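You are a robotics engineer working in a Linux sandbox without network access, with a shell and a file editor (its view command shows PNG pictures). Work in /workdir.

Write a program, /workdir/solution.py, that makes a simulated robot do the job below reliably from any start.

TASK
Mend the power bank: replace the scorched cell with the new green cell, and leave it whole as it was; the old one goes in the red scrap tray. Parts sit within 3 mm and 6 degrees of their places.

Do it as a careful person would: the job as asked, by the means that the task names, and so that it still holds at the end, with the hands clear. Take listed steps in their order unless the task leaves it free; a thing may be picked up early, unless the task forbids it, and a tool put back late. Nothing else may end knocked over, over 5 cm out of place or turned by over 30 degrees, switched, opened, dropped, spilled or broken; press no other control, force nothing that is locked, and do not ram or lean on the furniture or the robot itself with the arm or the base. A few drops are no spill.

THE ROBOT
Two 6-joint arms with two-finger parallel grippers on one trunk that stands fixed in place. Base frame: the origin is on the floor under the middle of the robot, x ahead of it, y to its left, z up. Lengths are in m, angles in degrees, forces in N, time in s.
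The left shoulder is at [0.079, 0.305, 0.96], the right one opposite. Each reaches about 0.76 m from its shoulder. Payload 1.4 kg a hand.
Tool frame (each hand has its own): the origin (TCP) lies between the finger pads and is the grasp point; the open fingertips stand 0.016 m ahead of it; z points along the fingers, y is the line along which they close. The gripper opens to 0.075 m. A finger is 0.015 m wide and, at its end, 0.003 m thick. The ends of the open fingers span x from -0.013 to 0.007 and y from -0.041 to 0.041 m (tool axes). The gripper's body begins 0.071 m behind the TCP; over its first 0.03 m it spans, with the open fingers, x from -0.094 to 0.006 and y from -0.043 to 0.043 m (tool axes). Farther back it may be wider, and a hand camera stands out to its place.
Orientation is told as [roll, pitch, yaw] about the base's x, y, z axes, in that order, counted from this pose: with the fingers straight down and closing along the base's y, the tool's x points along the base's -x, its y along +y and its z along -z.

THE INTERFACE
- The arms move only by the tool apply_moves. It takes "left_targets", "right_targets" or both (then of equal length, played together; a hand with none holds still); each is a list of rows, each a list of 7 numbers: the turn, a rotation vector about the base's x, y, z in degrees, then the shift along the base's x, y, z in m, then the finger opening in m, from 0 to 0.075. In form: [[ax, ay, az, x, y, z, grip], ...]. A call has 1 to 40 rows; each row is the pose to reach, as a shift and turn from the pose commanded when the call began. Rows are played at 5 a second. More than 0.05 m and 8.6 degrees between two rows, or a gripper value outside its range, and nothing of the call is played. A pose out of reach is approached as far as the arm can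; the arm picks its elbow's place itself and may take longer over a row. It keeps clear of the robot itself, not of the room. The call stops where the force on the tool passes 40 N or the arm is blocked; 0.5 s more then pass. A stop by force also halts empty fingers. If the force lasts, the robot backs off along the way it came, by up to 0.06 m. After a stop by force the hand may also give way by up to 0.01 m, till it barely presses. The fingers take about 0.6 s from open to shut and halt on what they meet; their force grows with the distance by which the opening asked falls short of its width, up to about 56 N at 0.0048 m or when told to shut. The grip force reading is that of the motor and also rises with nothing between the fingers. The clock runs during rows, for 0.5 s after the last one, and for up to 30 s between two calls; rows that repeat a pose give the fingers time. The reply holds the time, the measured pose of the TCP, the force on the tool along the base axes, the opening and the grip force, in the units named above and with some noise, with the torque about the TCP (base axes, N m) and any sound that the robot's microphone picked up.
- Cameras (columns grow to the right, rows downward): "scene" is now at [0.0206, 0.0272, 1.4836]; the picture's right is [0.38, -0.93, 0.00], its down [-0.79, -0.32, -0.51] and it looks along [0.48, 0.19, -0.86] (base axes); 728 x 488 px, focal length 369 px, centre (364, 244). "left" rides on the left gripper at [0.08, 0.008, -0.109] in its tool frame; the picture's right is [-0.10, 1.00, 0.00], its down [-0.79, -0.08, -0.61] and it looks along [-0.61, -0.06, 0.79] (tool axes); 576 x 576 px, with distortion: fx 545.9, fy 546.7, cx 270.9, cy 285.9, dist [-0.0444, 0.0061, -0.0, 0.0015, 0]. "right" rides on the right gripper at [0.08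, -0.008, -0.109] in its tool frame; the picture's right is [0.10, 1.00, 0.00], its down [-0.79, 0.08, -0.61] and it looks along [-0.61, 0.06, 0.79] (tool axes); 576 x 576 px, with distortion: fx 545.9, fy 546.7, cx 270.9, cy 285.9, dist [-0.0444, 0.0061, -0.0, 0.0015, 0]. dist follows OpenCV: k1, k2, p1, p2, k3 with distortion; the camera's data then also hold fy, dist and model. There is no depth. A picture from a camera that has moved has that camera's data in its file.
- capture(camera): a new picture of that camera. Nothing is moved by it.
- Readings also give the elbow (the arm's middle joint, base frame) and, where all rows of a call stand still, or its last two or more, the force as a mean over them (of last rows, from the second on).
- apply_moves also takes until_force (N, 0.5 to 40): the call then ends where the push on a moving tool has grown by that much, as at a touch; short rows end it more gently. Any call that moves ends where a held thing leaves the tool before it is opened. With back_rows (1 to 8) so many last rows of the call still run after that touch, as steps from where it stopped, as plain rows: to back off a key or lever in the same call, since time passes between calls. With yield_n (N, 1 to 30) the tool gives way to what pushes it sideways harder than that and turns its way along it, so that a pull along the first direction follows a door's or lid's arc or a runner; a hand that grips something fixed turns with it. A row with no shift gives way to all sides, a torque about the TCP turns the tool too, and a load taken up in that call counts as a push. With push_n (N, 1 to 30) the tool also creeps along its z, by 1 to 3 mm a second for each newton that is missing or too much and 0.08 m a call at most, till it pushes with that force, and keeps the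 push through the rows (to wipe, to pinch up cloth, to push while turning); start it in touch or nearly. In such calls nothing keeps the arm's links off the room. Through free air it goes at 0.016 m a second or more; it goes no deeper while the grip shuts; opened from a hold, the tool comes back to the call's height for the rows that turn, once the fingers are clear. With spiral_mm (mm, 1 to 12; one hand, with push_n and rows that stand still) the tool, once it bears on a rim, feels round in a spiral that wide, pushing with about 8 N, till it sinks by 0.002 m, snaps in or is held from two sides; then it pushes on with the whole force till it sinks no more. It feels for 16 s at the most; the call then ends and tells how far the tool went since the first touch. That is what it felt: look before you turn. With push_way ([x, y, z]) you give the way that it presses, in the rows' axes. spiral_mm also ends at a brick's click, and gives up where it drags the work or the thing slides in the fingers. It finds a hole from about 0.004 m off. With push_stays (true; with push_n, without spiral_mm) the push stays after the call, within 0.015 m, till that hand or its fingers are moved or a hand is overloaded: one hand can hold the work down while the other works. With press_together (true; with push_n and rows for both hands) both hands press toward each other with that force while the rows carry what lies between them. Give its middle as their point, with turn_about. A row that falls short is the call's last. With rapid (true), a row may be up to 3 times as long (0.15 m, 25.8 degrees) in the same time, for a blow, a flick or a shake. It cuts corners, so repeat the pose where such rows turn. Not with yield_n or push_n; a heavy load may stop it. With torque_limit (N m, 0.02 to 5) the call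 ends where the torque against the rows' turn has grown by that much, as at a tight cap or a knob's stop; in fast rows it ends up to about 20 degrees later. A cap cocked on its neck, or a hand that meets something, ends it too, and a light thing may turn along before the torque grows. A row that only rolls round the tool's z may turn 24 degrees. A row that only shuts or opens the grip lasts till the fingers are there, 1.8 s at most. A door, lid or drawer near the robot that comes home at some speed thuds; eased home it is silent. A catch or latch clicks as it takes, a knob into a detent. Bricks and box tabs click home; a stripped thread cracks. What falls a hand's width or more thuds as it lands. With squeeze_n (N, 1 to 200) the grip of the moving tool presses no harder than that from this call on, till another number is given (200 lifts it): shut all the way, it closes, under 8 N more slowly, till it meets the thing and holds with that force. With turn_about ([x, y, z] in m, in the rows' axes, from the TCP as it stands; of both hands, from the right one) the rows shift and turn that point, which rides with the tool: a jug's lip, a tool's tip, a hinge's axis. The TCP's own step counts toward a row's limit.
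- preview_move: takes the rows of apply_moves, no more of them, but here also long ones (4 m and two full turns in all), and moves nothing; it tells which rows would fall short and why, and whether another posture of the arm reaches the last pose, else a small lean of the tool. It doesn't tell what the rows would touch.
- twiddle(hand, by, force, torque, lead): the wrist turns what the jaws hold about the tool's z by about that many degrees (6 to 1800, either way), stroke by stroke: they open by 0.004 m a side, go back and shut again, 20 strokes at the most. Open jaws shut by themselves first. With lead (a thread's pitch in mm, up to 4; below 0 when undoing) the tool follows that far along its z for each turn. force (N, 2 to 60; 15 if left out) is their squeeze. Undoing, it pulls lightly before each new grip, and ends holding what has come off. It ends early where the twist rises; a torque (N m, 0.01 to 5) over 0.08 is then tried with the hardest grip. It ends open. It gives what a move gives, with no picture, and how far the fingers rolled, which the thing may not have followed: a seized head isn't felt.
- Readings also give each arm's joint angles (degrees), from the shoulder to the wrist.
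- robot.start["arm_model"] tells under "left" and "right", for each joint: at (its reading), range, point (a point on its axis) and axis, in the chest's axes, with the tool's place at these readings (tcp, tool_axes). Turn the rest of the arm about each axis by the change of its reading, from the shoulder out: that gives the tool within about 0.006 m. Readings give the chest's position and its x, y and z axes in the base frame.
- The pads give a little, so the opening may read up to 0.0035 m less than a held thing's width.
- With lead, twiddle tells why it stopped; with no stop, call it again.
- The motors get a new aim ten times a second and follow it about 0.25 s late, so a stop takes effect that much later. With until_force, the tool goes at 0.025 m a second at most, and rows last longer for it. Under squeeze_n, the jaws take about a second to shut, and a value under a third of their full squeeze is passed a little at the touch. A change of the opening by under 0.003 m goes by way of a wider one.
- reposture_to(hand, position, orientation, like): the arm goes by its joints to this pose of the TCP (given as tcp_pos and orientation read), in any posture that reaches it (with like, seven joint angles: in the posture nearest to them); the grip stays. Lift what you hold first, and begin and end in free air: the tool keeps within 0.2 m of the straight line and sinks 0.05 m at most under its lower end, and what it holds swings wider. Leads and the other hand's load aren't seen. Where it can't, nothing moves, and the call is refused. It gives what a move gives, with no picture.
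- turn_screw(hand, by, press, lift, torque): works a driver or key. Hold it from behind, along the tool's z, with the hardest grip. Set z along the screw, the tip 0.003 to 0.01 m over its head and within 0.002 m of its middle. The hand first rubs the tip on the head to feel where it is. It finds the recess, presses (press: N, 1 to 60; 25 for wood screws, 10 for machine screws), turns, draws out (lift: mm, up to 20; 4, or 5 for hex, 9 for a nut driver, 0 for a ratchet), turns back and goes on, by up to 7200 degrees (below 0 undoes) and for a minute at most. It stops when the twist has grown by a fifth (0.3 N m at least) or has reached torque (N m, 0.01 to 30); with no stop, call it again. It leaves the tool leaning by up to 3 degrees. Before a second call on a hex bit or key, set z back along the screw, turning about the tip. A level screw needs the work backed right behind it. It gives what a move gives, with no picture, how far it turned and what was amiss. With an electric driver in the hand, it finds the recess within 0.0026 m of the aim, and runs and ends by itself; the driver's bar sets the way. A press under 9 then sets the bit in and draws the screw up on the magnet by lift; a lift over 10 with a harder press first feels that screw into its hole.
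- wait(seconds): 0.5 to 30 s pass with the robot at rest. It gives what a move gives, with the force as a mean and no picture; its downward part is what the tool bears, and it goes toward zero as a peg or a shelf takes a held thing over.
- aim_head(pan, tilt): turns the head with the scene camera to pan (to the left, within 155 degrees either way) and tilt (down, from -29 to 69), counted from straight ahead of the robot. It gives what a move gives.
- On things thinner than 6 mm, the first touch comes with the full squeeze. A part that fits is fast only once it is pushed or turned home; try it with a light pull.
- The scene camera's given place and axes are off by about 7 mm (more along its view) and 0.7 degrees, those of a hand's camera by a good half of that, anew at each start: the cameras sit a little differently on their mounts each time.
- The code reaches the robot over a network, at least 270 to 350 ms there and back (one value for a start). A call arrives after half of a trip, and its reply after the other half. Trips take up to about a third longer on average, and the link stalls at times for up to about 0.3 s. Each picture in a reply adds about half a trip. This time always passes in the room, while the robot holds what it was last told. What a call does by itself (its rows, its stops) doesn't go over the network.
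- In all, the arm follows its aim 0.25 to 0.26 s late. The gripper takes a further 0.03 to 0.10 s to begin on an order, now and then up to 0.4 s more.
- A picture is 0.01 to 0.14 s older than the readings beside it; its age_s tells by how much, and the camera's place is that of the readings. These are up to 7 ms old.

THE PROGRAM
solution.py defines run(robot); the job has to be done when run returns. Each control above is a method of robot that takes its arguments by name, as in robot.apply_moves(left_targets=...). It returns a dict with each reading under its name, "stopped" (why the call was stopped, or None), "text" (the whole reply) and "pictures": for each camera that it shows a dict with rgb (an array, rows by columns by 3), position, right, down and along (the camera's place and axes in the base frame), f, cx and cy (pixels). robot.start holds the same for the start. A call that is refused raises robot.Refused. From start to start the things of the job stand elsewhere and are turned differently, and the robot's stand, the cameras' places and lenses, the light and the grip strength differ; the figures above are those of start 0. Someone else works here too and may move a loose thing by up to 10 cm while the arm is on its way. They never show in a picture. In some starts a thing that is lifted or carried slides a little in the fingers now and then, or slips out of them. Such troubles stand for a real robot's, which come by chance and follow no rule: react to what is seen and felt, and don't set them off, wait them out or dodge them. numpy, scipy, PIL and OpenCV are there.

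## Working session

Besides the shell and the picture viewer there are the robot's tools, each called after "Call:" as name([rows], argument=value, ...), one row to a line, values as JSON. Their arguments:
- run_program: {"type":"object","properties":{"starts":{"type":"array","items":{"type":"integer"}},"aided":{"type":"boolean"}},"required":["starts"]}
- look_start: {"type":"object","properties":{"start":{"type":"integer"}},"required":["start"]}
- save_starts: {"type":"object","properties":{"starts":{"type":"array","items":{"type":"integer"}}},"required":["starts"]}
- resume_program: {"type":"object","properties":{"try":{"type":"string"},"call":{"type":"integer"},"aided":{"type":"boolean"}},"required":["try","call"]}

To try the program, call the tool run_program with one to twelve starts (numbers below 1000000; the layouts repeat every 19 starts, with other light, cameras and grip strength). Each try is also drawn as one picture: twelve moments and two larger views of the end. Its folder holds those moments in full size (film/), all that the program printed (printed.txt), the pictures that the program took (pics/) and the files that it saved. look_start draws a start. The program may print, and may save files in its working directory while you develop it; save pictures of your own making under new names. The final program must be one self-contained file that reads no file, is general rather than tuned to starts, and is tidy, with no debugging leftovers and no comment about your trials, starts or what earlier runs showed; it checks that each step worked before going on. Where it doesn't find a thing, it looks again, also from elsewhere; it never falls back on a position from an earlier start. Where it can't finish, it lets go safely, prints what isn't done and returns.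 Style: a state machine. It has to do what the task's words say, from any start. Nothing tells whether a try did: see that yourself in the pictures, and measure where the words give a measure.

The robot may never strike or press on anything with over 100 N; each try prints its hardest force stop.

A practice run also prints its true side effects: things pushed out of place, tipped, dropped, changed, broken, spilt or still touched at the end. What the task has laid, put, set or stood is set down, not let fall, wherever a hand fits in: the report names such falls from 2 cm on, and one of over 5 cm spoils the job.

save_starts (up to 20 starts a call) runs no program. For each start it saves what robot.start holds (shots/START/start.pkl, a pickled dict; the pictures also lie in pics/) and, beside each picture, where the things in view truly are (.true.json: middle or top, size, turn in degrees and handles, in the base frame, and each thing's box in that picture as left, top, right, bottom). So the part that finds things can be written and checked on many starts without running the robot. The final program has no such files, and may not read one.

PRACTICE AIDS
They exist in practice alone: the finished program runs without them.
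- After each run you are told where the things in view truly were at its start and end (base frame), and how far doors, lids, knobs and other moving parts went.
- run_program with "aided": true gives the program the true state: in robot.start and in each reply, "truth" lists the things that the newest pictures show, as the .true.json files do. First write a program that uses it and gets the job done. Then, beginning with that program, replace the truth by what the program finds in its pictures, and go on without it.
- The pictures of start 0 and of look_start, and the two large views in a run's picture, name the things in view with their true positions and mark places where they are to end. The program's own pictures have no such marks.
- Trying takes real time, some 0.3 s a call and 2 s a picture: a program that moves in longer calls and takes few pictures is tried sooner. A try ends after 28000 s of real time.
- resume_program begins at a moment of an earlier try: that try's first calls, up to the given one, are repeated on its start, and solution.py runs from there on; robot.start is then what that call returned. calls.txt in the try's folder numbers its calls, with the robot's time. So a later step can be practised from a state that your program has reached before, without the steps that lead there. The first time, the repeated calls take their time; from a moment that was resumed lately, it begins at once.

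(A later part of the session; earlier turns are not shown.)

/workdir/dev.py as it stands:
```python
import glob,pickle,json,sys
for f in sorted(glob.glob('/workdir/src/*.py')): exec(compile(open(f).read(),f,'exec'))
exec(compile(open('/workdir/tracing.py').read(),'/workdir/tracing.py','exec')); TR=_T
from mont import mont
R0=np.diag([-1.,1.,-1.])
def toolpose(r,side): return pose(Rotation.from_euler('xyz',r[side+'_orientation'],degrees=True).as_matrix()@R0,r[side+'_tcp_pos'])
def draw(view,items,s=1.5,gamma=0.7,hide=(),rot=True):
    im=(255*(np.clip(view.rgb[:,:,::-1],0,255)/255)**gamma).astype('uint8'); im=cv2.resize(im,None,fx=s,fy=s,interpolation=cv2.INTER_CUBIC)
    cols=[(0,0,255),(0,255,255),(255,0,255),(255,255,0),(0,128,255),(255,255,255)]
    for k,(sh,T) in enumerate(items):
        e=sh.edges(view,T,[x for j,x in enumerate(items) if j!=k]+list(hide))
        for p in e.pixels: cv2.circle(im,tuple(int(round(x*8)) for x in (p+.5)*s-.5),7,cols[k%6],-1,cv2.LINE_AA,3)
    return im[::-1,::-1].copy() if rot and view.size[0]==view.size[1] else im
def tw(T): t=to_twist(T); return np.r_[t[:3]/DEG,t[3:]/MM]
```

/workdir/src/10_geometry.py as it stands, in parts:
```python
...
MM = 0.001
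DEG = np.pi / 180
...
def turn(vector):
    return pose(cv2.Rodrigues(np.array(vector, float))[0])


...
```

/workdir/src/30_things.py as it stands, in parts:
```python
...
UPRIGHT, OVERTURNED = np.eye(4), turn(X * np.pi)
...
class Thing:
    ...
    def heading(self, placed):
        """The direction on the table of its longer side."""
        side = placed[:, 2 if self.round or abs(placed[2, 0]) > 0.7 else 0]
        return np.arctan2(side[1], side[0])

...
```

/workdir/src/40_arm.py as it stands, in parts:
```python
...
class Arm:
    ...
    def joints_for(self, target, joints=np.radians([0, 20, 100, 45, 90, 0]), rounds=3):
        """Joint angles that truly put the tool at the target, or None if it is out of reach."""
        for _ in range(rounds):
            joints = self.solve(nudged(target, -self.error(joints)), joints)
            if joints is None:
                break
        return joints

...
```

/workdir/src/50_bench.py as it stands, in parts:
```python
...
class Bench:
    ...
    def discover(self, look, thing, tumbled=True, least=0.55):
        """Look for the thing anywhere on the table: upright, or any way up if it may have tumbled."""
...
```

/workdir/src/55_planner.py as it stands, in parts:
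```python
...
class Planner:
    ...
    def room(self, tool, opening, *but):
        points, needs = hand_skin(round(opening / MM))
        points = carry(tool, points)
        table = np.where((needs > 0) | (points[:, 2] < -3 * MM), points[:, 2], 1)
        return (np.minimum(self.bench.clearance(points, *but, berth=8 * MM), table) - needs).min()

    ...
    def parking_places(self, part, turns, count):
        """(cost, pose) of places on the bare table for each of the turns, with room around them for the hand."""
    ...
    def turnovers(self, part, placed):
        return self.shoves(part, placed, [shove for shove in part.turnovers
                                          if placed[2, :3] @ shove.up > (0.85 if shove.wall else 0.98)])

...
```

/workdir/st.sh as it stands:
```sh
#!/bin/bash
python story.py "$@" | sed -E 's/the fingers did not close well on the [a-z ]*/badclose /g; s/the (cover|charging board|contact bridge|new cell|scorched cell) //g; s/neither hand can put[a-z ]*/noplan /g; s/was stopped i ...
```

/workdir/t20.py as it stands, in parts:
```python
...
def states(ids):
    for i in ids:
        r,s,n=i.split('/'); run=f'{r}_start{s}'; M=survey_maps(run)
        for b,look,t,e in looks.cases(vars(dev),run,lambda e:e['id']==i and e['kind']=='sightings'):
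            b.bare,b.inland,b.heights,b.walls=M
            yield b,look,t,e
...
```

```bash
cd /workdir && export OMP_NUM_THREADS=1 OPENBLAS_NUM_THREADS=1 && cat > t35.py <<'EOF'
from t20 import *
for b,look,t,e in states(sys.argv[1:]):
    b.discover(look,t); P=Planner(b)
    stops=P.parking_places(t,[turn(Z*y*DEG)@OVERTURNED for y in range(0,180,30)],4)
    for c,p in stops[::2]:
        o=[]
        for s in t.turnovers:
            if p[2,:3]@s.up>.98:
                tools=p@np.array(s.way)[np.linspace(0,len(s.way)-2,5).astype(int)]
                o.append((np.array([P.room(T,s.opening,t) for T in tools])/MM).round().astype(int).tolist()+[''.join('-+'[a.joints_for(T) is not None] for T in tools) for a in b.arms])
        print(round(c,1),(p[:2,3]/MM).round(),round(t.heading(p)/DEG),len(P.turnovers(t,p)),o[:2])
EOF
python t35.py 026/230/159
```

```text
1.5 [-176.   68.] 0 0 [[-1, 69, 59, -2, -98, '+++++', '-----'], [-35, 54, 44, 18, 8, '++---', '-----']]
1.9 [  44. -188.] 0 0 [[-16, 14, -20, -25, -43, '-+++-', '++---'], [-28, 14, 25, -8, 1, '-----', '-++++']]
1.6 [-184.   72.] 30 0 [[-6, 51, 9, 10, -15, '+++++', '-----'], [8, 65, 76, -3, -106, '+----', '-----']]
2.4 [280. 104.] 30 0 [[-89, 71, 56, 14, -4, '---++', '-----'], [11, 54, -27, -85, -115, '-----', '-----']]
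1.6 [-180.   84.] 60 0 [[-100, 55, -23, -25, -41, '-+++-', '-----'], [-27, 84, -42, -155, -212, '-----', '-----']]
2.1 [ -88. -128.] 60 0 [[-12, -23, -24, -25, -25, '+++++', '--+++'], [-27, -8, 28, -3, -11, '-----', '-----']]
1.5 [ -76. -140.] 90 0 [[-9, -8, -24, -25, -25, '++++-', '--+++'], [-27, -6, 35, -1, -6, '++---', '-----']]
2.0 [-216.   88.] 90 0 [[-90, 47, -12, -25, -43, '-+++-', '-----'], [-27, 64, -39, -155, -212, '-----', '-----']]
1.5 [-160.   84.] 120 0 [[-71, 52, 48, 17, -7, '+++++', '-----'], [-5, 63, 10, -91, -197, '+----', '-----']]
2.0 [ -72. -152.] 120 0 [[-3, 21, 4, -12, -40, '++---', '--+++'], [-25, 12, 40, 37, 1, '+++--', '-----']]
1.5 [-168.   80.] 150 0 [[-20, 49, 33, 10, -9, '++++-', '-----'], [-11, 74, 56, -78, -192, '++---', '-----']]
2.3 [ -68. -172.] 150 0 [[-27, 5, 29, 17, -40, '+----', '--+++'], [-25, 10, -6, -17, -16, '+++++', '-----']]
```

```bash
cd /workdir && ./st.sh 020 | grep -E "\(-z" | cut -c1-420; grep -h "plan.*goal +z" runs/020_start{59,65}/log.txt | sed 's/  */ /g' | grep "at \[ *-\?[45][0-9]"
```

```text
  46 DROP charging board [-100 42 114] !50 slip (-z0 m0.67 [-102 36 9]) l15>-z0 !63 gone (-z0 m0.68 [-102 35 8]) l15>-z0 (-z0 m0.62 [-99 35 9]) l14>-z0 (-z0 m0.67 [-102 35 9]) l15>-z0 (-z0 m0.68 [-102 35 8]) l16>-z0 (-z0 m0.61 [-99 35 9]) l17>-z0 (-z0 m0.64 [-102 35 9]) l16>-z0 SHOVE@126 (-z0 m0.60 [-90 62 9]) !135 noplan (-y0 m0.58 [-86 56 11]) l36>-y0 !146 gone
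  44 DROP charging board [-100 25 95] !49 slip (-z0 m0.66 [-110 39 6]) l19>-z0 SHOVE@65 (-z12 m0.83 [-109 47 4]) l6>-z12 !80 gone (-z12 m0.83 [-111 46 5]) l6>-z12 (-z12 m0.81 [-110 46 5]) l8>-z12 (-z12 m0.82 [-110 46 5]) l9>-z12 (-z12 m0.81 [-110 47 5]) l17>-z12 SHOVE@122 (-z0 m0.70 [-123 60 10]) l5>-z0 SHOVE@142 (-z13 m0.82 [-105 71 6]) l5>-z13 SHOVE@156 (-z13 m0.82 [-89 80 5]) l5>-z13 !170 gone (-z13 m0.80 [-89 80 
 105 plan contact bridge 13.97 left tool z [ 0.32 0.28 -0.91] at [-47.46 0. 20.02] goal +z0 [ 0. 0. 30. -212. 92. 0.]
 115 plan contact bridge 2.01 left tool z [ 0.32 0.28 -0.91] at [-47.43 0.01 19.95] goal +z0 [ 0. 0. 30. -212. 92. 0.]
 61 plan charging board 11.57 left tool z [ 0.08 0.02 -1. ] at [-40.35 0. 18.65] goal +z0 [ 0. 0. 0. -160. 108. 0.]
 75 plan charging board 1.69 left tool z [ 0.1 0.02 -0.99] at [-40.99 0.4 18.92] goal +z0 [ 0. 0. 0. -160. 108. 0.]
```

```bash
cd /workdir && ls && wc -l src/*.py && cat build.py && ls runs | tail -5
```

```text
__pycache__
ba.py
build.py
dev.py
drops.py
e1.py
e2.py
e3.py
e4.py
ed.py
exp.sh
explib.py
explib2.py
fitsets.py
harvest.py
kin.py
kin_obs.pkl
lg.sh
looks.py
mont.py
old
p.py
pics
pm.py
rec.py
runs
servo.pkl
servo.py
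shots
sm.sh
snap.py
solution.py
src
st.sh
start0
story.py
t.py
t10.py
t11.py
t12.py
t13.py
t14.py
t15.py
t16.py
t17.py
t18.py
t19.py
t2.py
t20.py
t21.py
t22.py
t23.py
t24.py
t25.py
t26.py
t27.py
t28.py
t29.py
t3.py
t30.py
t31.py
t32.py
t33.py
t34.py
t35.py
t7.py
t8.py
t9.py
tcases.py
tplan.py
tr.py
tr2.py
tracing.py
v
    78 src/10_geometry.py
   260 src/20_vision.py
   354 src/30_things.py
   232 src/40_arm.py
   371 src/50_bench.py
   230 src/55_planner.py
   442 src/60_job.py
  1967 total
import glob,sys,re
s='\n\n'.join(open(f).read() for f in sorted(glob.glob('/workdir/src/*.py')))
if 'final' in sys.argv: s=''.join(l for l in s.splitlines(True) if not l.lstrip().startswith('trace('))
else: s+='\n\n'+open('/workdir/tracing.py').read()
open('/workdir/solution.py','w').write(s); compile(s,'solution.py','exec'); print(len(s.splitlines()),'lines')
026_start232
026_start234
026_start235
026_start237
026_start241
```

```bash
cd /workdir && cp -r src old/src_ctx8 && cat src/60_job.py
```

```text
# ---------------------------------------------------------------------------
# The job as a state machine: each state is a method that returns the next
# ---------------------------------------------------------------------------

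ON_TABLE, IN_TRAY, IN_BANK = "on the table", "in the scrap tray", "in the power bank"
TRIES_PER_STEP = 12
PROBES = np.array([(0, 0), (0, 0), (1.2, 0), (-1.2, 0), (0, 1.2), (0, -1.2), (2.4, 0), (-2.4, 0)]) * MM


class Job:
    def __init__(self, robot):
        self.robot = robot
        self.bench = bench = Bench(robot)
        self.planner = Planner(bench)
        self.steps = [(bench.cover, ON_TABLE), (bench.board, ON_TABLE), (bench.bridge, ON_TABLE), (bench.old, IN_TRAY),
                      (bench.new, IN_BANK), (bench.bridge, IN_BANK), (bench.board, IN_BANK), (bench.cover, IN_BANK)]
        self.arm = bench.arms[0]
        self.part = self.place = self.plan = self.stopovers = None
        self.tries = self.probes = self.cleared = 0
        self.surveyed = self.given_up = False

    def run(self):
        state = self.find_bank
        while state:
            trace("state", self, state)
            try:
                state = state()
            except (Trouble, self.robot.Refused) as trouble:
                print(f"{state.__name__}: {trouble}")
                trace("note", "TROUBLE", trouble)
                if self.plan:
                    self.planner.mishaps.append((self.plan.goal if self.holding() else self.plan.source)
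                                                @ inv(self.plan.grasp.hold))
                state = self.report if state == self.leave else self.recover

    # Finding things

    def find_bank(self):
        """A first glimpse tells from where to draw the arms back; the bank is then found in the clear view."""
        bench = self.bench
        bench.find_bank(View(self.robot.start["pictures"]["scene"]))
        if bench.find_bank(self.overview().view):
            return self.survey
        for pan in (0, 35, -35, 70, -70):
            self.robot.aim_head(pan=pan, tilt=55)
            if bench.find_bank(bench.picture("scene")) and bench.find_bank(self.overview().view):
                return self.survey
        print("The power bank is nowhere to be seen.")
        return self.report

    def overview(self):
        for arm in self.bench.arms:
            self.planner.withdraw(arm)
        return self.bench.look_from_head()

    def survey(self):
        bench = self.bench
        self.arm = min(bench.arms, key=lambda arm: np.linalg.norm(arm.shoulder))
        look = self.overview()
        bench.map_table(look)
        for thing in (bench.tray, bench.new):
            bench.discover(look, thing, tumbled=False)
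        bench.map_heights(look)
        self.surveyed = True
        return self.next_step

    def missing(self):
        bench = self.bench
        return [thing for thing in (bench.tray, *map(first, self.steps)) if thing.pose is None and not thing.seated]

    def next_step(self):
        if not self.steps or self.given_up:
            return self.leave
        if not self.surveyed:
            return self.find_bank
        self.part, self.place = self.steps[0]
        if not self.arm.sights:
            return self.calibrate
        if self.part.seated and self.part.pose is None:
            return self.find_scorched
        return self.search if self.missing() else self.choose

    def peer(self, point, distance, headings):
        """Look at a point with the open hand's camera; None if the arm can't get there."""
        _, tool = min((self.planner.vantage(self.arm, point, distance, heading) for heading in headings),
                      key=first)
        if tool is None:
            return None
        self.arm.grip = OPEN
        try:
            self.planner.go(self.arm, tool)
        except Trouble as trouble:
            print(f"peer: {trouble}")
            self.planner.mishaps += [tool, tool]
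        return self.bench.look_from_hand(self.arm)

    def along_bank(self, swing):
        """The heading along the bank away from the arm's shoulder, turned that far toward the back."""
        return [swing if self.arm.shoulder[0] < 0 else 180 - swing]

    def calibrate(self):
        for swing, distance in ((0, 0.11), (30, 0.08), (-30, 0.08)):
            self.peer((0, 0, 0.1), distance, self.along_bank(swing))
        if not self.arm.sights:
            raise Trouble(f"the {self.arm.side} hand's camera does not see the vise")
        return self.next_step

    def find_scorched(self):
        for swing in (35, 0, 60, -30):
            look = self.peer((0, 0, 0.085), 0.075, self.along_bank(swing))
            if look and self.bench.find_scorched(look):
                return self.next_step
        raise Trouble("no one cell looks scorched")

    def search(self):
        """Look for a lost thing with the head, then from place to place with the hand's camera."""
        bench, thing, overview = self.bench, self.missing()[0], self.overview()
        views = [(point, self.along_bank(swing)) for swing in (30, -40) for point in bench.lookouts(thing)]
        if bench.discover(overview, thing, tumbled=bool(thing.hints)):
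            point, heading = carry(thing.pose, thing.middle), thing.heading(thing.pose) / DEG
            views[:0] = [(point, [heading + swing, heading + swing + 180]) for swing in (20, 90)]
            if self.planner.vantage(self.arm, point, 0.1, heading)[1] is None:
                return self.next_step
            thing.pose, thing.hints = None, [*thing.hints, thing.pose]
        for point, headings in views:
            look = self.peer(point, 0.1, headings)
            if look and bench.discover(look, thing, tumbled=bool(thing.hints)):
                if bench.cover.seated:
                    bench.map_heights(overview)
                return self.next_step
        print(f"The {thing.name} is nowhere to be seen.")
        return self.leave

    # Taking a part

    def places(self):
        part = self.part
        if self.place == IN_BANK:
            return [(0, part.seat @ turn(Z * spin)) for spin in ((0, np.pi) if part.round else (0,))]
        if self.place == IN_TRAY:
            return self.planner.tray_places(part)
        return self.planner.parking_places(part, [turn(Z * heading * DEG) for heading in range(-90, 91, 30)], 30)

    def route(self, picks):
        """The plan that takes the part to its place or, if one grasp can't do that, to a stopover on the table."""
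        planner, places = self.planner, self.places()
        plan = planner.plan(self.part, picks, places)
        if plan or not picks:
            return plan
        self.stopovers = self.stopovers or planner.stopovers(self.part, places)
        plan = planner.plan(self.part, picks, self.stopovers)
        return plan and plan._replace(stopover=True)

    def choose(self):
        planner, part = self.planner, self.part
        scrapped = self.place == IN_TRAY and self.bench.in_tray(part, part.pose)
        neighbour = not part.seated and self.cleared < 4 and planner.in_the_way(part)
        if neighbour:
            self.steps.insert(0, (neighbour, ON_TABLE))
            self.cleared, self.stopovers = self.cleared + 1, None
            return self.next_step
        plan = (min(planner.turnovers(part, part.pose), key=first, default=None)
                or self.route(planner.picks(part, part.pose)) or not scrapped and planner.push(part))
        trace("plan", part, plan)
        if scrapped and (not plan or plan.stopover or self.tries > 2):
            return self.step_done
        if not plan:
            self.tries += 3
            if not part.seated:
                part.lose()
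            raise Trouble(f"neither hand can put the {part.name} {self.place}")
        if plan.arm is not self.arm:
            planner.withdraw(self.arm)
        self.plan, self.arm, part.pose = plan, plan.arm, plan.source
        return self.approach if self.arm.sights else self.calibrate

    def grasp_pose(self):
        return self.part.pose @ inv(self.plan.grasp.hold)

    def lifted(self):
        return shift(z=self.part.rise(self.part.pose) + 0.018) @ self.arm.pose

    def approach(self):
        """Come down to the part in stages, making sure at each that it is still where it was."""
        arm, part, bench = self.arm, self.part, self.bench
        arm.grip = self.plan.grasp.opening
        self.planner.go(arm, backed(self.grasp_pose(), 0.06))
        for distance in (0.015, 0):
            look = bench.look_from_hand(arm)
            if part.seated:
                if part is bench.bridge:
                    bench.measure(look, part, spread(0.5, 0.5))
            elif not distance and arm.grip < 0.01:
                bench.measure(look, part, level_spread(part.pose, 1, 1))
            elif not bench.track(look, part):
                arm.glide(backed(arm.pose, 0.05))
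                raise Trouble(f"the {part.name} is not where it was")
            arm.settle(backed(self.grasp_pose(), distance), 0.8 * MM + distance / 10, step=0.008)
        return self.shove if isinstance(self.plan.grasp, Shove) else self.grasp

    def shove(self):
        part, shove = self.part, self.plan.grasp
        if shove.pinching:
            self.arm.set_grip(0)
        self.arm.follow(part.pose @ shove.way, touching=True)
        part.pose = part.pose @ shove.outcome
        if shove.wall:
            self.plan = self.plan._replace(grasp=Grasp(inv(shove.way[-1]) @ shove.outcome, shove.wall, 0, False, 1))
            return self.grasp
        self.let_go()
        return self.look_again

    def look_again(self):
        """After a move that only prepares the step, find the part afresh."""
        self.planner.withdraw(self.arm)
        self.part.lose()
        return self.recover

    def grasp(self):
        arm, part, grasp = self.arm, self.part, self.plan.grasp
        if arm.joints_for(self.lifted(), arm.joints) is None:
            arm.glide(backed(arm.pose, 0.05), step=8 * MM)
            raise Trouble(f"the {arm.side} arm can't lift the {part.name} like this")
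        arm.set_grip(0)
        off_level = abs(arm.pose - self.grasp_pose())[2, 3]
        trace("note", "too high", (arm.pose - self.grasp_pose())[2, 3] / MM)
        if abs(arm.gap - grasp.width) > 3.5 * MM or off_level > grasp.leeway:
            raise Trouble(f"the fingers did not close well on the {part.name}")
        arm.load, arm.hold = part, inv(arm.pose) @ part.pose
        arm.hold[1, 3] = grasp.hold[1, 3]
        arm.first_hold = arm.hold
        return self.lift

    def holding(self):
        return self.arm.load and self.arm.gap > 0.6 * self.plan.grasp.width

    def check_load(self):
        if not self.holding():
            raise Trouble(f"the {self.part.name} slipped out of the fingers")

    def lift(self):
        arm, part = self.arm, self.part
        part.seated = False
        arm.glide(self.lifted(), step=3 * MM, touching=True)
        self.check_load()
        self.bench.look_from_hand(arm)
        return self.replan

    def replan(self):
        """Choose the goal anew, by how the part really sits in the hand and where things are now."""
        self.bench.notice_moves(self.bench.look_from_head())
        pick = Plan(0, self.arm, self.plan.grasp._replace(hold=self.arm.hold), self.part.pose)
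        self.plan = self.route([pick]) or self.plan
        trace("plan", self.part, self.plan)
        return self.line_up if self.part.rise(self.plan.goal) else self.carry_over

    # Putting it down

    def over(self, height, aside=(0, 0)):
        """The tool's pose that holds the part that high over its goal."""
        return shift(*aside, height) @ self.plan.goal @ inv(self.arm.hold)

    def height(self):
        return (self.part.pose - self.plan.goal)[2, 3]

    def snapped(self):
        return "snap" in self.arm.heard

    def carry_over(self):
        arm, bench = self.arm, self.bench
        tray, before = bench.tray, bench.tray.pose
        into_tray = bench.in_tray(self.part, self.plan.goal)
        self.planner.go(arm, self.over(0.04 if into_tray else 0.02))
        self.check_load()
        look = bench.look_from_hand(arm)
        if into_tray:
            if not bench.track(look, tray):
                tray.pose = tray.hints[-1]
                self.planner.withdraw(arm)
                raise Trouble("the scrap tray is not where it was")
            self.plan = self.plan._replace(goal=shift(*(tray.pose - before)[:3, 3]) @ self.plan.goal)
        return self.set_down

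    def set_down(self):
        """Lower the part until it stays behind the command."""
        self.arm.settle(self.over(6 * MM), 1.5 * MM, step=6 * MM)
        for height in np.arange(0, -15, -2.5) * MM:
            self.arm.glide(self.over(height), step=2 * MM, touching=True)
            self.check_load()
            trace("note", "down", height / MM, self.height() / MM)
            if self.height() > height + 2.5 * MM:
                return self.release
        raise Trouble(f"the {self.part.name} met nothing to rest on")

    def line_up(self):
        """See the part and the bank together from beside the bank, then bring the part above its seat."""
        arm, part = self.arm, self.part
        self.planner.go(arm, self.over(part.free + 0.012, (0, -0.03)))
        self.check_load()
        self.bench.look_from_hand(arm)
        arm.settle(self.over(part.free + 6 * MM), 1.2 * MM, step=8 * MM)
        self.bench.look_from_hand(arm)
        self.probes, arm.heard = 0, ""
        return self.aim

    def aim(self):
        """Bring the part just above its guides."""
        arm, part = self.arm, self.part
        if self.probes == len(PROBES):
            raise Trouble(f"the {part.name} does not go in")
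        arm.settle(self.over(part.guided + 4 * MM, PROBES[self.probes]), 1.2 * MM, step=4 * MM)
        self.check_load()
        self.bench.look_from_hand(arm, load_shows=not part.round)
        arm.settle(self.over(part.guided + 2.5 * MM, PROBES[self.probes]), 0.7 * MM)
        trace("note", "lined", tw(inv(self.plan.goal) @ part.pose))
        return self.insert

    def insert(self):
        """Lower the part down its guides; if it stands on them instead, aim a little differently."""
        arm, part, aside = self.arm, self.part, PROBES[self.probes]
        for height in np.linspace(part.guided - 4 * MM, 0, int(part.guided / 0.007) + 2):
            arm.glide(self.over(height, aside), step=1.5 * MM, touching=True)
            self.check_load()
            trace("note", "insert", height / MM, tw(inv(self.plan.goal) @ part.pose))
            if self.snapped():
                break
            if self.height() > max(height + 4 * MM, part.guided - 4.5 * MM):
                self.probes += 1
                if part.round:
                    arm.correct_depth(part.guided - 0.5 * MM - self.height())
                return self.aim
            if self.height() > height + 4 * MM:
                self.rock(height)
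        return self.press

    def rock(self, height):
        """Free a part that binds on its guides, by circling ever wider."""
        for radius in np.array([1.5, 3, 4.5]) * MM:
            circle = [radius * np.array([np.cos(a), np.sin(a)]) for a in np.arange(13) * 30 * DEG]
            self.arm.follow([self.over(height - 1 * MM, aside) for aside in circle + [(0, 0)]], touching=True)
            trace("note", "rock", radius / MM, tw(inv(self.plan.goal) @ self.part.pose))
            if self.height() < height + 4 * MM or self.snapped():
                return
        raise Trouble(f"the {self.part.name} is stuck on its guides")

    def press(self):
        """Push the part home: until it snaps if it has a catch, else until it rests."""
        arm, part = self.arm, self.part
        for depth in np.arange(3, 25 if part.snaps else 4, 3) * MM:
            if self.snapped():
                break
            arm.glide(self.over(-depth), step=3 * MM, touching=True)
            trace("note", "press", depth / MM, tw(inv(self.plan.goal) @ part.pose))
        return self.release

    def let_go(self):
        arm = self.arm
        arm.glide(arm.pose, touching=True)
        arm.load = None
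        arm.set_grip(self.plan.grasp.opening)
        arm.glide(backed(arm.pose, 0.05), step=8 * MM)

    def release(self):
        self.let_go()
        return self.look_again if self.plan.stopover or self.given_up else self.verify

    def verify(self):
        """See that the part is where it should be, now that it is free of the fingers."""
        part, bench = self.part, self.bench
        look = bench.look_from_hand(self.arm)
        if self.place == IN_BANK:
            bench.measure(look, part, spread(2, 2))
            trace("note", "verify", tw(inv(self.plan.goal) @ part.pose))
            if not (self.snapped() if part.snaps else abs(self.height()) < 4 * MM):
                raise Trouble(f"the {part.name} is not seated")
            part.pose, part.seated = part.seat, True
        elif not bench.track(look, part):
            raise Trouble(f"the {part.name} did not stay where it was put")
        return self.step_done

    def step_done(self):
        self.steps.pop(0)
        self.tries, self.plan, self.stopovers, self.planner.mishaps = 0, None, None, []
        return self.count_cells if self.part.round and self.place == IN_BANK else self.next_step

    def count_cells(self):
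        """A sound cell that has left its socket has to go back before the bank is closed."""
        bench = self.bench
        greens = bench.greens(self.overview(), [*bench.cells, bench.new])
        for one, green in zip([*bench.cells, bench.new], greens):
            if one.seated and green < 0.55 * np.nan_to_num(greens).max():
                one.seated = False
                one.lose()
                self.steps.insert(0, (one, IN_BANK))
        return self.next_step

    # When a step isn't done yet, and ending

    def recover(self):
        """Go on from how things stand; after too many tries, only to put down what is in the hand."""
        arm, part = self.arm, self.part
        self.tries += 1
        if self.tries > TRIES_PER_STEP + 3:
            return self.leave
        if self.tries > TRIES_PER_STEP:
            self.given_up, self.place = True, ON_TABLE
        if self.holding():
            return self.lift if part.rise(part.pose) or carry(part.pose, part.skin)[:, 2].min() < 0.01 else self.replan
        if arm.load:
            arm.load, part.pose = None, self.bench.landing(part)
            part.lose(part.seat)
            return self.take_stock
        if arm.grip == 0:
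            self.let_go()
            if part.pose is not None and not part.seated:
                part.lose()
        return self.next_step

    def take_stock(self):
        """After a part has fallen, see what it has knocked aside."""
        self.let_go()
        look = self.overview()
        for thing in self.bench.loose():
            self.bench.track(look, thing)
        return self.next_step

    def leave(self):
        if self.arm.grip == 0:
            self.let_go()
        for arm in self.bench.arms:
            self.planner.withdraw(arm)
        return self.report

    def report(self):
        for part, place in self.steps:
            print(f"Not done: putting the {part.name} {place}.")
        if not self.steps:
            print("The power bank is mended.")


def run(robot):
    Job(robot).run()
```

```bash
cd /workdir && cat src/55_planner.py
```

```text
# ---------------------------------------------------------------------------
# Choosing grasps, places and ways
# ---------------------------------------------------------------------------

MARGIN = 18 * MM
JOINT_MARGINS = np.radians([(12, 12, 35, 12, 12, 12), (12, 12, 12, 12, 12, 12)])


class Plan(NamedTuple):
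    """Which arm moves the part by which grasp or shove, from which pose and to which."""
    cost: float
    arm: Arm
    grasp: object
    source: np.ndarray
    goal: np.ndarray = None
    stopover: bool = False


def backed(tool, distance):
    """The tool drawn back so that what was between the fingers stays in its camera's view."""
    return tool @ shift(*BACK_OFF * distance)


class Planner:
    def __init__(self, bench):
        self.bench, self.mishaps = bench, []

    def room(self, tool, opening, *but):
        points, needs = hand_skin(round(opening / MM))
        points = carry(tool, points)
        table = np.where((needs > 0) | (points[:, 2] < -3 * MM), points[:, 2], 1)
        return (np.minimum(self.bench.clearance(points, *but, berth=8 * MM), table) - needs).min()

    def strain(self, arm, tools, opening, *but):
        """A cost for tool poses near things, joint limits and earlier mishaps; infinite if one can't be taken."""
        postures, room = [], 1
        for tool in tools:
            room = min(room, self.room(tool, opening, *but))
            postures.append(arm.joints_for(tool, *postures[-1:], rounds=1) if room > 0 else None)
            if postures[-1] is None:
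                return np.inf
        slack = (np.abs(np.array(postures)[:, None] - arm.limits) / JOINT_MARGINS).min()
        mishaps = sum(any(np.abs((tool - other) * (1, 1, 1, 7)).max() < 0.1 for tool in tools) for other in self.mishaps)
        return 12 * max(1 - room / MARGIN, 0) ** 2 + 5 * max(1 - slack, 0) ** 2 + 1.5 * (not arm.sights) + mishaps ** 2

    def effort(self, arm, part, grasp, placed):
        """The strain of taking the part up from that pose, or of putting it down there."""
        tool, rise = placed @ inv(grasp.hold), part.rise(placed)
        if rise and not grasp.seats or tool[2, 2] > -0.4:
            return np.inf
        return self.strain(arm, [tool, shift(z=rise + 0.025) @ tool, backed(tool, 0.05)], grasp.opening, part)

    def parking_places(self, part, turns, count):
        """(cost, pose) of places on the bare table for each of the turns, with room around them for the hand."""
        def room_wanted(thing):
            needy = thing.round and not thing.seated or thing.pose[2, 2] < 0.98
            return (0.06, 0.09) if needy else (0.035, 0.06) if thing is self.bench.tray else (0.035, 0.07)

        crowding = np.max([1 - depth_within(self.bench.bare) / 0.04] + [
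            1 - thing.distance(GRID + 0.01 * Z) / room_wanted(thing)[part.tall] for thing in self.bench.things(part)], axis=0)
        places = []
        for rest in map(part.grounded, turns):
            footprint = np.zeros((41, 41), np.uint8)
            corners = carry(rest, part.shape.corners)[:, 1::-1] / GRID_STEP + 20
            worst = cv2.dilate(crowding, cv2.fillConvexPoly(footprint, cv2.convexHull(np.int32(corners.round())), 1))
            costs = np.where(worst > 0.7, np.inf, 10 * np.maximum(worst, 0) ** 2 + 8 * np.linalg.norm(GRID, axis=2))
            places += [(cost, shift(*point) @ rest) for cost, point in cheapest(costs, count, 0.12 / np.sqrt(count))]
        return places

    def tray_places(self, part):
        tray, places = self.bench.tray, []
        for x, y, heading in itertools.product((0, -0.025, 0.025), (0, -0.018, 0.018), range(0, 360, 20)):
            for cost, rest in ((0, UPRIGHT), (6, ON_ENDS[0])):
                placed = tray.pose @ shift(x, y, TRAY_FLOOR) @ part.grounded(turn(Z * heading * DEG) @ rest)
                if tray.distance(carry(shift(z=0.01) @ placed, part.skin)).min() > 8 * MM:
                    places.append((cost + 40 * abs(x) + 80 * abs(y), placed))
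        return places

    def picks(self, part, placed):
        """The ways to take the part up from that pose; where room is short, with the fingers barely open."""
        picks = []
        for slack, risk in ((22 * MM, 0), (8 * MM, 5)):
            if all(pick.cost > 12 for pick in picks):
                for arm, grasp, source in itertools.product(self.bench.arms, part.grasps, part.twins(placed)):
                    grasp = grasp._replace(slack=slack)
                    cost = grasp.cost + risk + self.effort(arm, part, grasp, source)
                    picks += [Plan(cost, arm, grasp, source)] if cost < np.inf else []
        return picks

    def plan(self, part, picks, places):
        """The cheapest way from one of the picks to one of the (cost, pose) places, or None."""
        best, least = None, np.inf
        for pick in sorted(picks, key=first):
            for place_cost, goal in sorted(places, key=first):
                if pick.cost + place_cost >= least:
                    break
                cost = pick.cost + place_cost + 0.7 * np.linalg.norm(difference(goal, pick.source)[:3])
                if cost < least:
                    cost += self.effort(pick.arm, part, pick.grasp, goal)
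                    if cost < least:
                        best, least = pick._replace(cost=cost, goal=goal), cost
        return best

    def stopovers(self, part, places):
        """(cost, pose) of places on the table from which new grasps take the part on to one of the places."""
        hands, known = list(itertools.product(self.bench.arms, part.grasps)), {}

        def efforts(placed):
            key = tuple(placed.round(4).flat)
            if key not in known:
                known[key] = np.array([self.effort(arm, part, grasp, placed) for arm, grasp in hands])
            return known[key]

        stops = self.parking_places(part, [turn(Z * yaw * DEG) @ rest for rest in part.rests for yaw in range(0, 360, 30)], 4)
        arriving = np.array([efforts(placed) for _, placed in stops])
        leaving = np.array([cost + np.min([efforts(twin) for twin in part.twins(placed)], axis=0) for cost, placed in stops])
        leaving += [8 + grasp.cost for arm, grasp in hands]
        onward = np.full(len(hands), np.inf)
        for cost, placed in sorted(places, key=first)[:60]:
            onward = np.minimum(onward, cost + efforts(placed))
        costs = [min((30 + cost + plan.cost for plan in self.turnovers(part, placed)), default=np.inf)
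                 if ways.min() < np.inf else np.inf for (cost, placed), ways in zip(stops, arriving)]
        for _ in range(4):
            costs = np.minimum(costs, (leaving + onward).min(axis=1))
            onward = np.minimum(onward, (arriving + costs[:, None]).min(axis=0))
        return [(cost, placed) for cost, (_, placed) in zip(costs, stops)]

    def shoves(self, part, placed, shoves):
        """Plans for those of the shoves that leave the part on the table and don't run it into anything."""
        bench, plans = self.bench, []
        for shove in shoves:
            goal = placed @ shove.outcome
            way = np.linspace(carry(placed, part.skin), carry(goal, part.skin), 6)
            rooms = np.min([thing.distance(way) for thing in bench.things(part)], axis=(0, 2))
            middles = grid_index(way.mean(axis=1))
            free = (rooms.min() > min(rooms[0], 8 * MM) - 3 * MM and bench.heights[middles].max() < RIM_HEIGHT
                    and depth_within(bench.inland < np.inf)[middles][-1] > 0.06)
            if free or shove.wall:
                tools = placed @ shove.way[np.linspace(0, len(shove.way) - 2, 5).astype(int)]
                tools = [backed(tools[0], 0.05), *tools, backed(tools[-1], 0.05)]
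                plans += [Plan(shove.cost + 10 * (not free) + self.strain(arm, tools, shove.opening, part),
                               arm, shove, placed, goal) for arm in bench.arms]
        return [plan for plan in plans if plan.cost < np.inf]

    def turnovers(self, part, placed):
        return self.shoves(part, placed, [shove for shove in part.turnovers
                                          if placed[2, :3] @ shove.up > (0.85 if shove.wall else 0.98)])

    def in_the_way(self, part):
        """The loose part, if any, that can be moved and without which this one is much easier to get at."""
        def difficulty(one):
            return min((plan.cost for plan in self.turnovers(one, one.pose) + self.picks(one, one.pose)), default=40)

        before = difficulty(part)
        for other in self.bench.loose() if before > 12 else []:
            if isinstance(other, Part) and other is not part:
                placed, other.pose = other.pose, None
                gain, other.pose = before - difficulty(part), placed
                if gain > 7 and difficulty(other) < before:
                    return other
        return None

    def push(self, part):
        """The first of the pushes that get the part to where it can be turned over or taken up, or None."""
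        queue, best = [(0, part.pose, None)], (np.inf, None)
        for _ in range(25):
            if not queue or queue[0][0] >= best[0]:
                break
            cost, placed, start = queue.pop(0)
            for plan in self.turnovers(part, placed) + self.picks(part, placed) if start else []:
                best = min(best, (cost + plan.cost, start), key=first)
            if cost + 10 < best[0]:
                for ways in pushes(part, placed):
                    queue += [(cost + plan.cost, part.settled(plan.goal), start or plan)
                              for plan in sorted(self.shoves(part, placed, ways), key=first)[:1]]
                queue.sort(key=first)
        return best[1]

    def vantage(self, arm, point, distance, heading):
        """(cost, tool pose) from which the open hand's camera sees the point, about along the heading."""
        best = np.inf, None
        for swing, pitch in itertools.product(sorted(range(-160, 181, 20), key=abs), (15, 25, 5, 35, -10, 45, -25)):
            cost = abs(swing) / 15 + abs(pitch - 15) / 8
            if cost < best[0]:
                tool = backed(shift(*point) @ pointing(heading + swing, pitch), distance)
                sight = self.bench.clearance(np.linspace(point, (tool @ arm.mount)[:3, 3], 30))
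                cost += 15 * np.any(sight[np.argmax(sight > 5 * MM):] < 0) + self.strain(arm, [tool], OPEN)
                best = min(best, (cost, tool), key=first)
        return best

    def travel(self, arm, goal):
        """Go to the joint angles by the lowest way that keeps the hand and its load clear of everything."""
        def room_at(joints):
            tool = arm.pose_at(joints)
            room = self.room(tool, arm.gap if arm.load else max(arm.gap, arm.grip), arm.load)
            if not arm.load:
                return room
            points = carry(tool @ arm.hold, arm.load.skin)
            return min(room, self.bench.clearance(points, arm.load, berth=8 * MM).min(), points[:, 2].min())

        def raised(joints, level):
            tool = arm.forward(joints)[0]
            higher = arm.solve(shift(z=max(level - tool[2, 3], 0)) @ tool, joints, limited=False)
            return joints if higher is None else np.clip(higher, *arm.limits)

        if goal is None:
            raise Trouble(f"a place is out of the {arm.side} arm's reach")
        lowest, best = min(arm.forward(joints)[0][2, 3] for joints in (arm.joints, goal)), (np.inf,)
        for rise in (0, 0.02, 0.04, 0.06, 0.09, 0.12, 0.16, 0.2, 0.26):
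            if rise < best[0]:
                corners = [arm.joints, raised(arm.joints, lowest + rise), raised(goal, lowest + rise), goal]
                rooms = np.array([room_at(joints) for joints in arm.sweep(corners, 0.012)])
                cost = rise + np.sum(np.maximum(1 - rooms / MARGIN, 0) ** 3)
                best = min(best, (cost, corners, rooms), key=first)
        _, corners, rooms = best
        trace("note", "travel", arm.side, best[0], rooms[[0, rooms.argmin(), -1]] / MM)
        if rooms.min() < min(rooms[0], rooms[-1], 0) - 2 * MM:
            raise Trouble(f"there is no clear way for the {arm.side} arm")
        arm.play(arm.sweep(corners, 0.016 if arm.load else 0.025) + [goal])

    def go(self, arm, tool):
        self.travel(arm, arm.joints_for(tool))

    def withdraw(self, arm):
        """Fold the arm up and turn it outward, clear of the bench and of the head's view."""
        toward = inv(arm.base)[:3, 3] - arm.pivots[0]
        heading = np.arctan2(toward[1], toward[0]) + (50 if arm.side == "left" else -50) * DEG
        rest = np.r_[heading * arm.axes[0, 2], np.radians([-8, 104, 76, 90, 0])]
        if np.abs(arm.joints - rest).max() > 3 * DEG:
            self.travel(arm, rest)
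```

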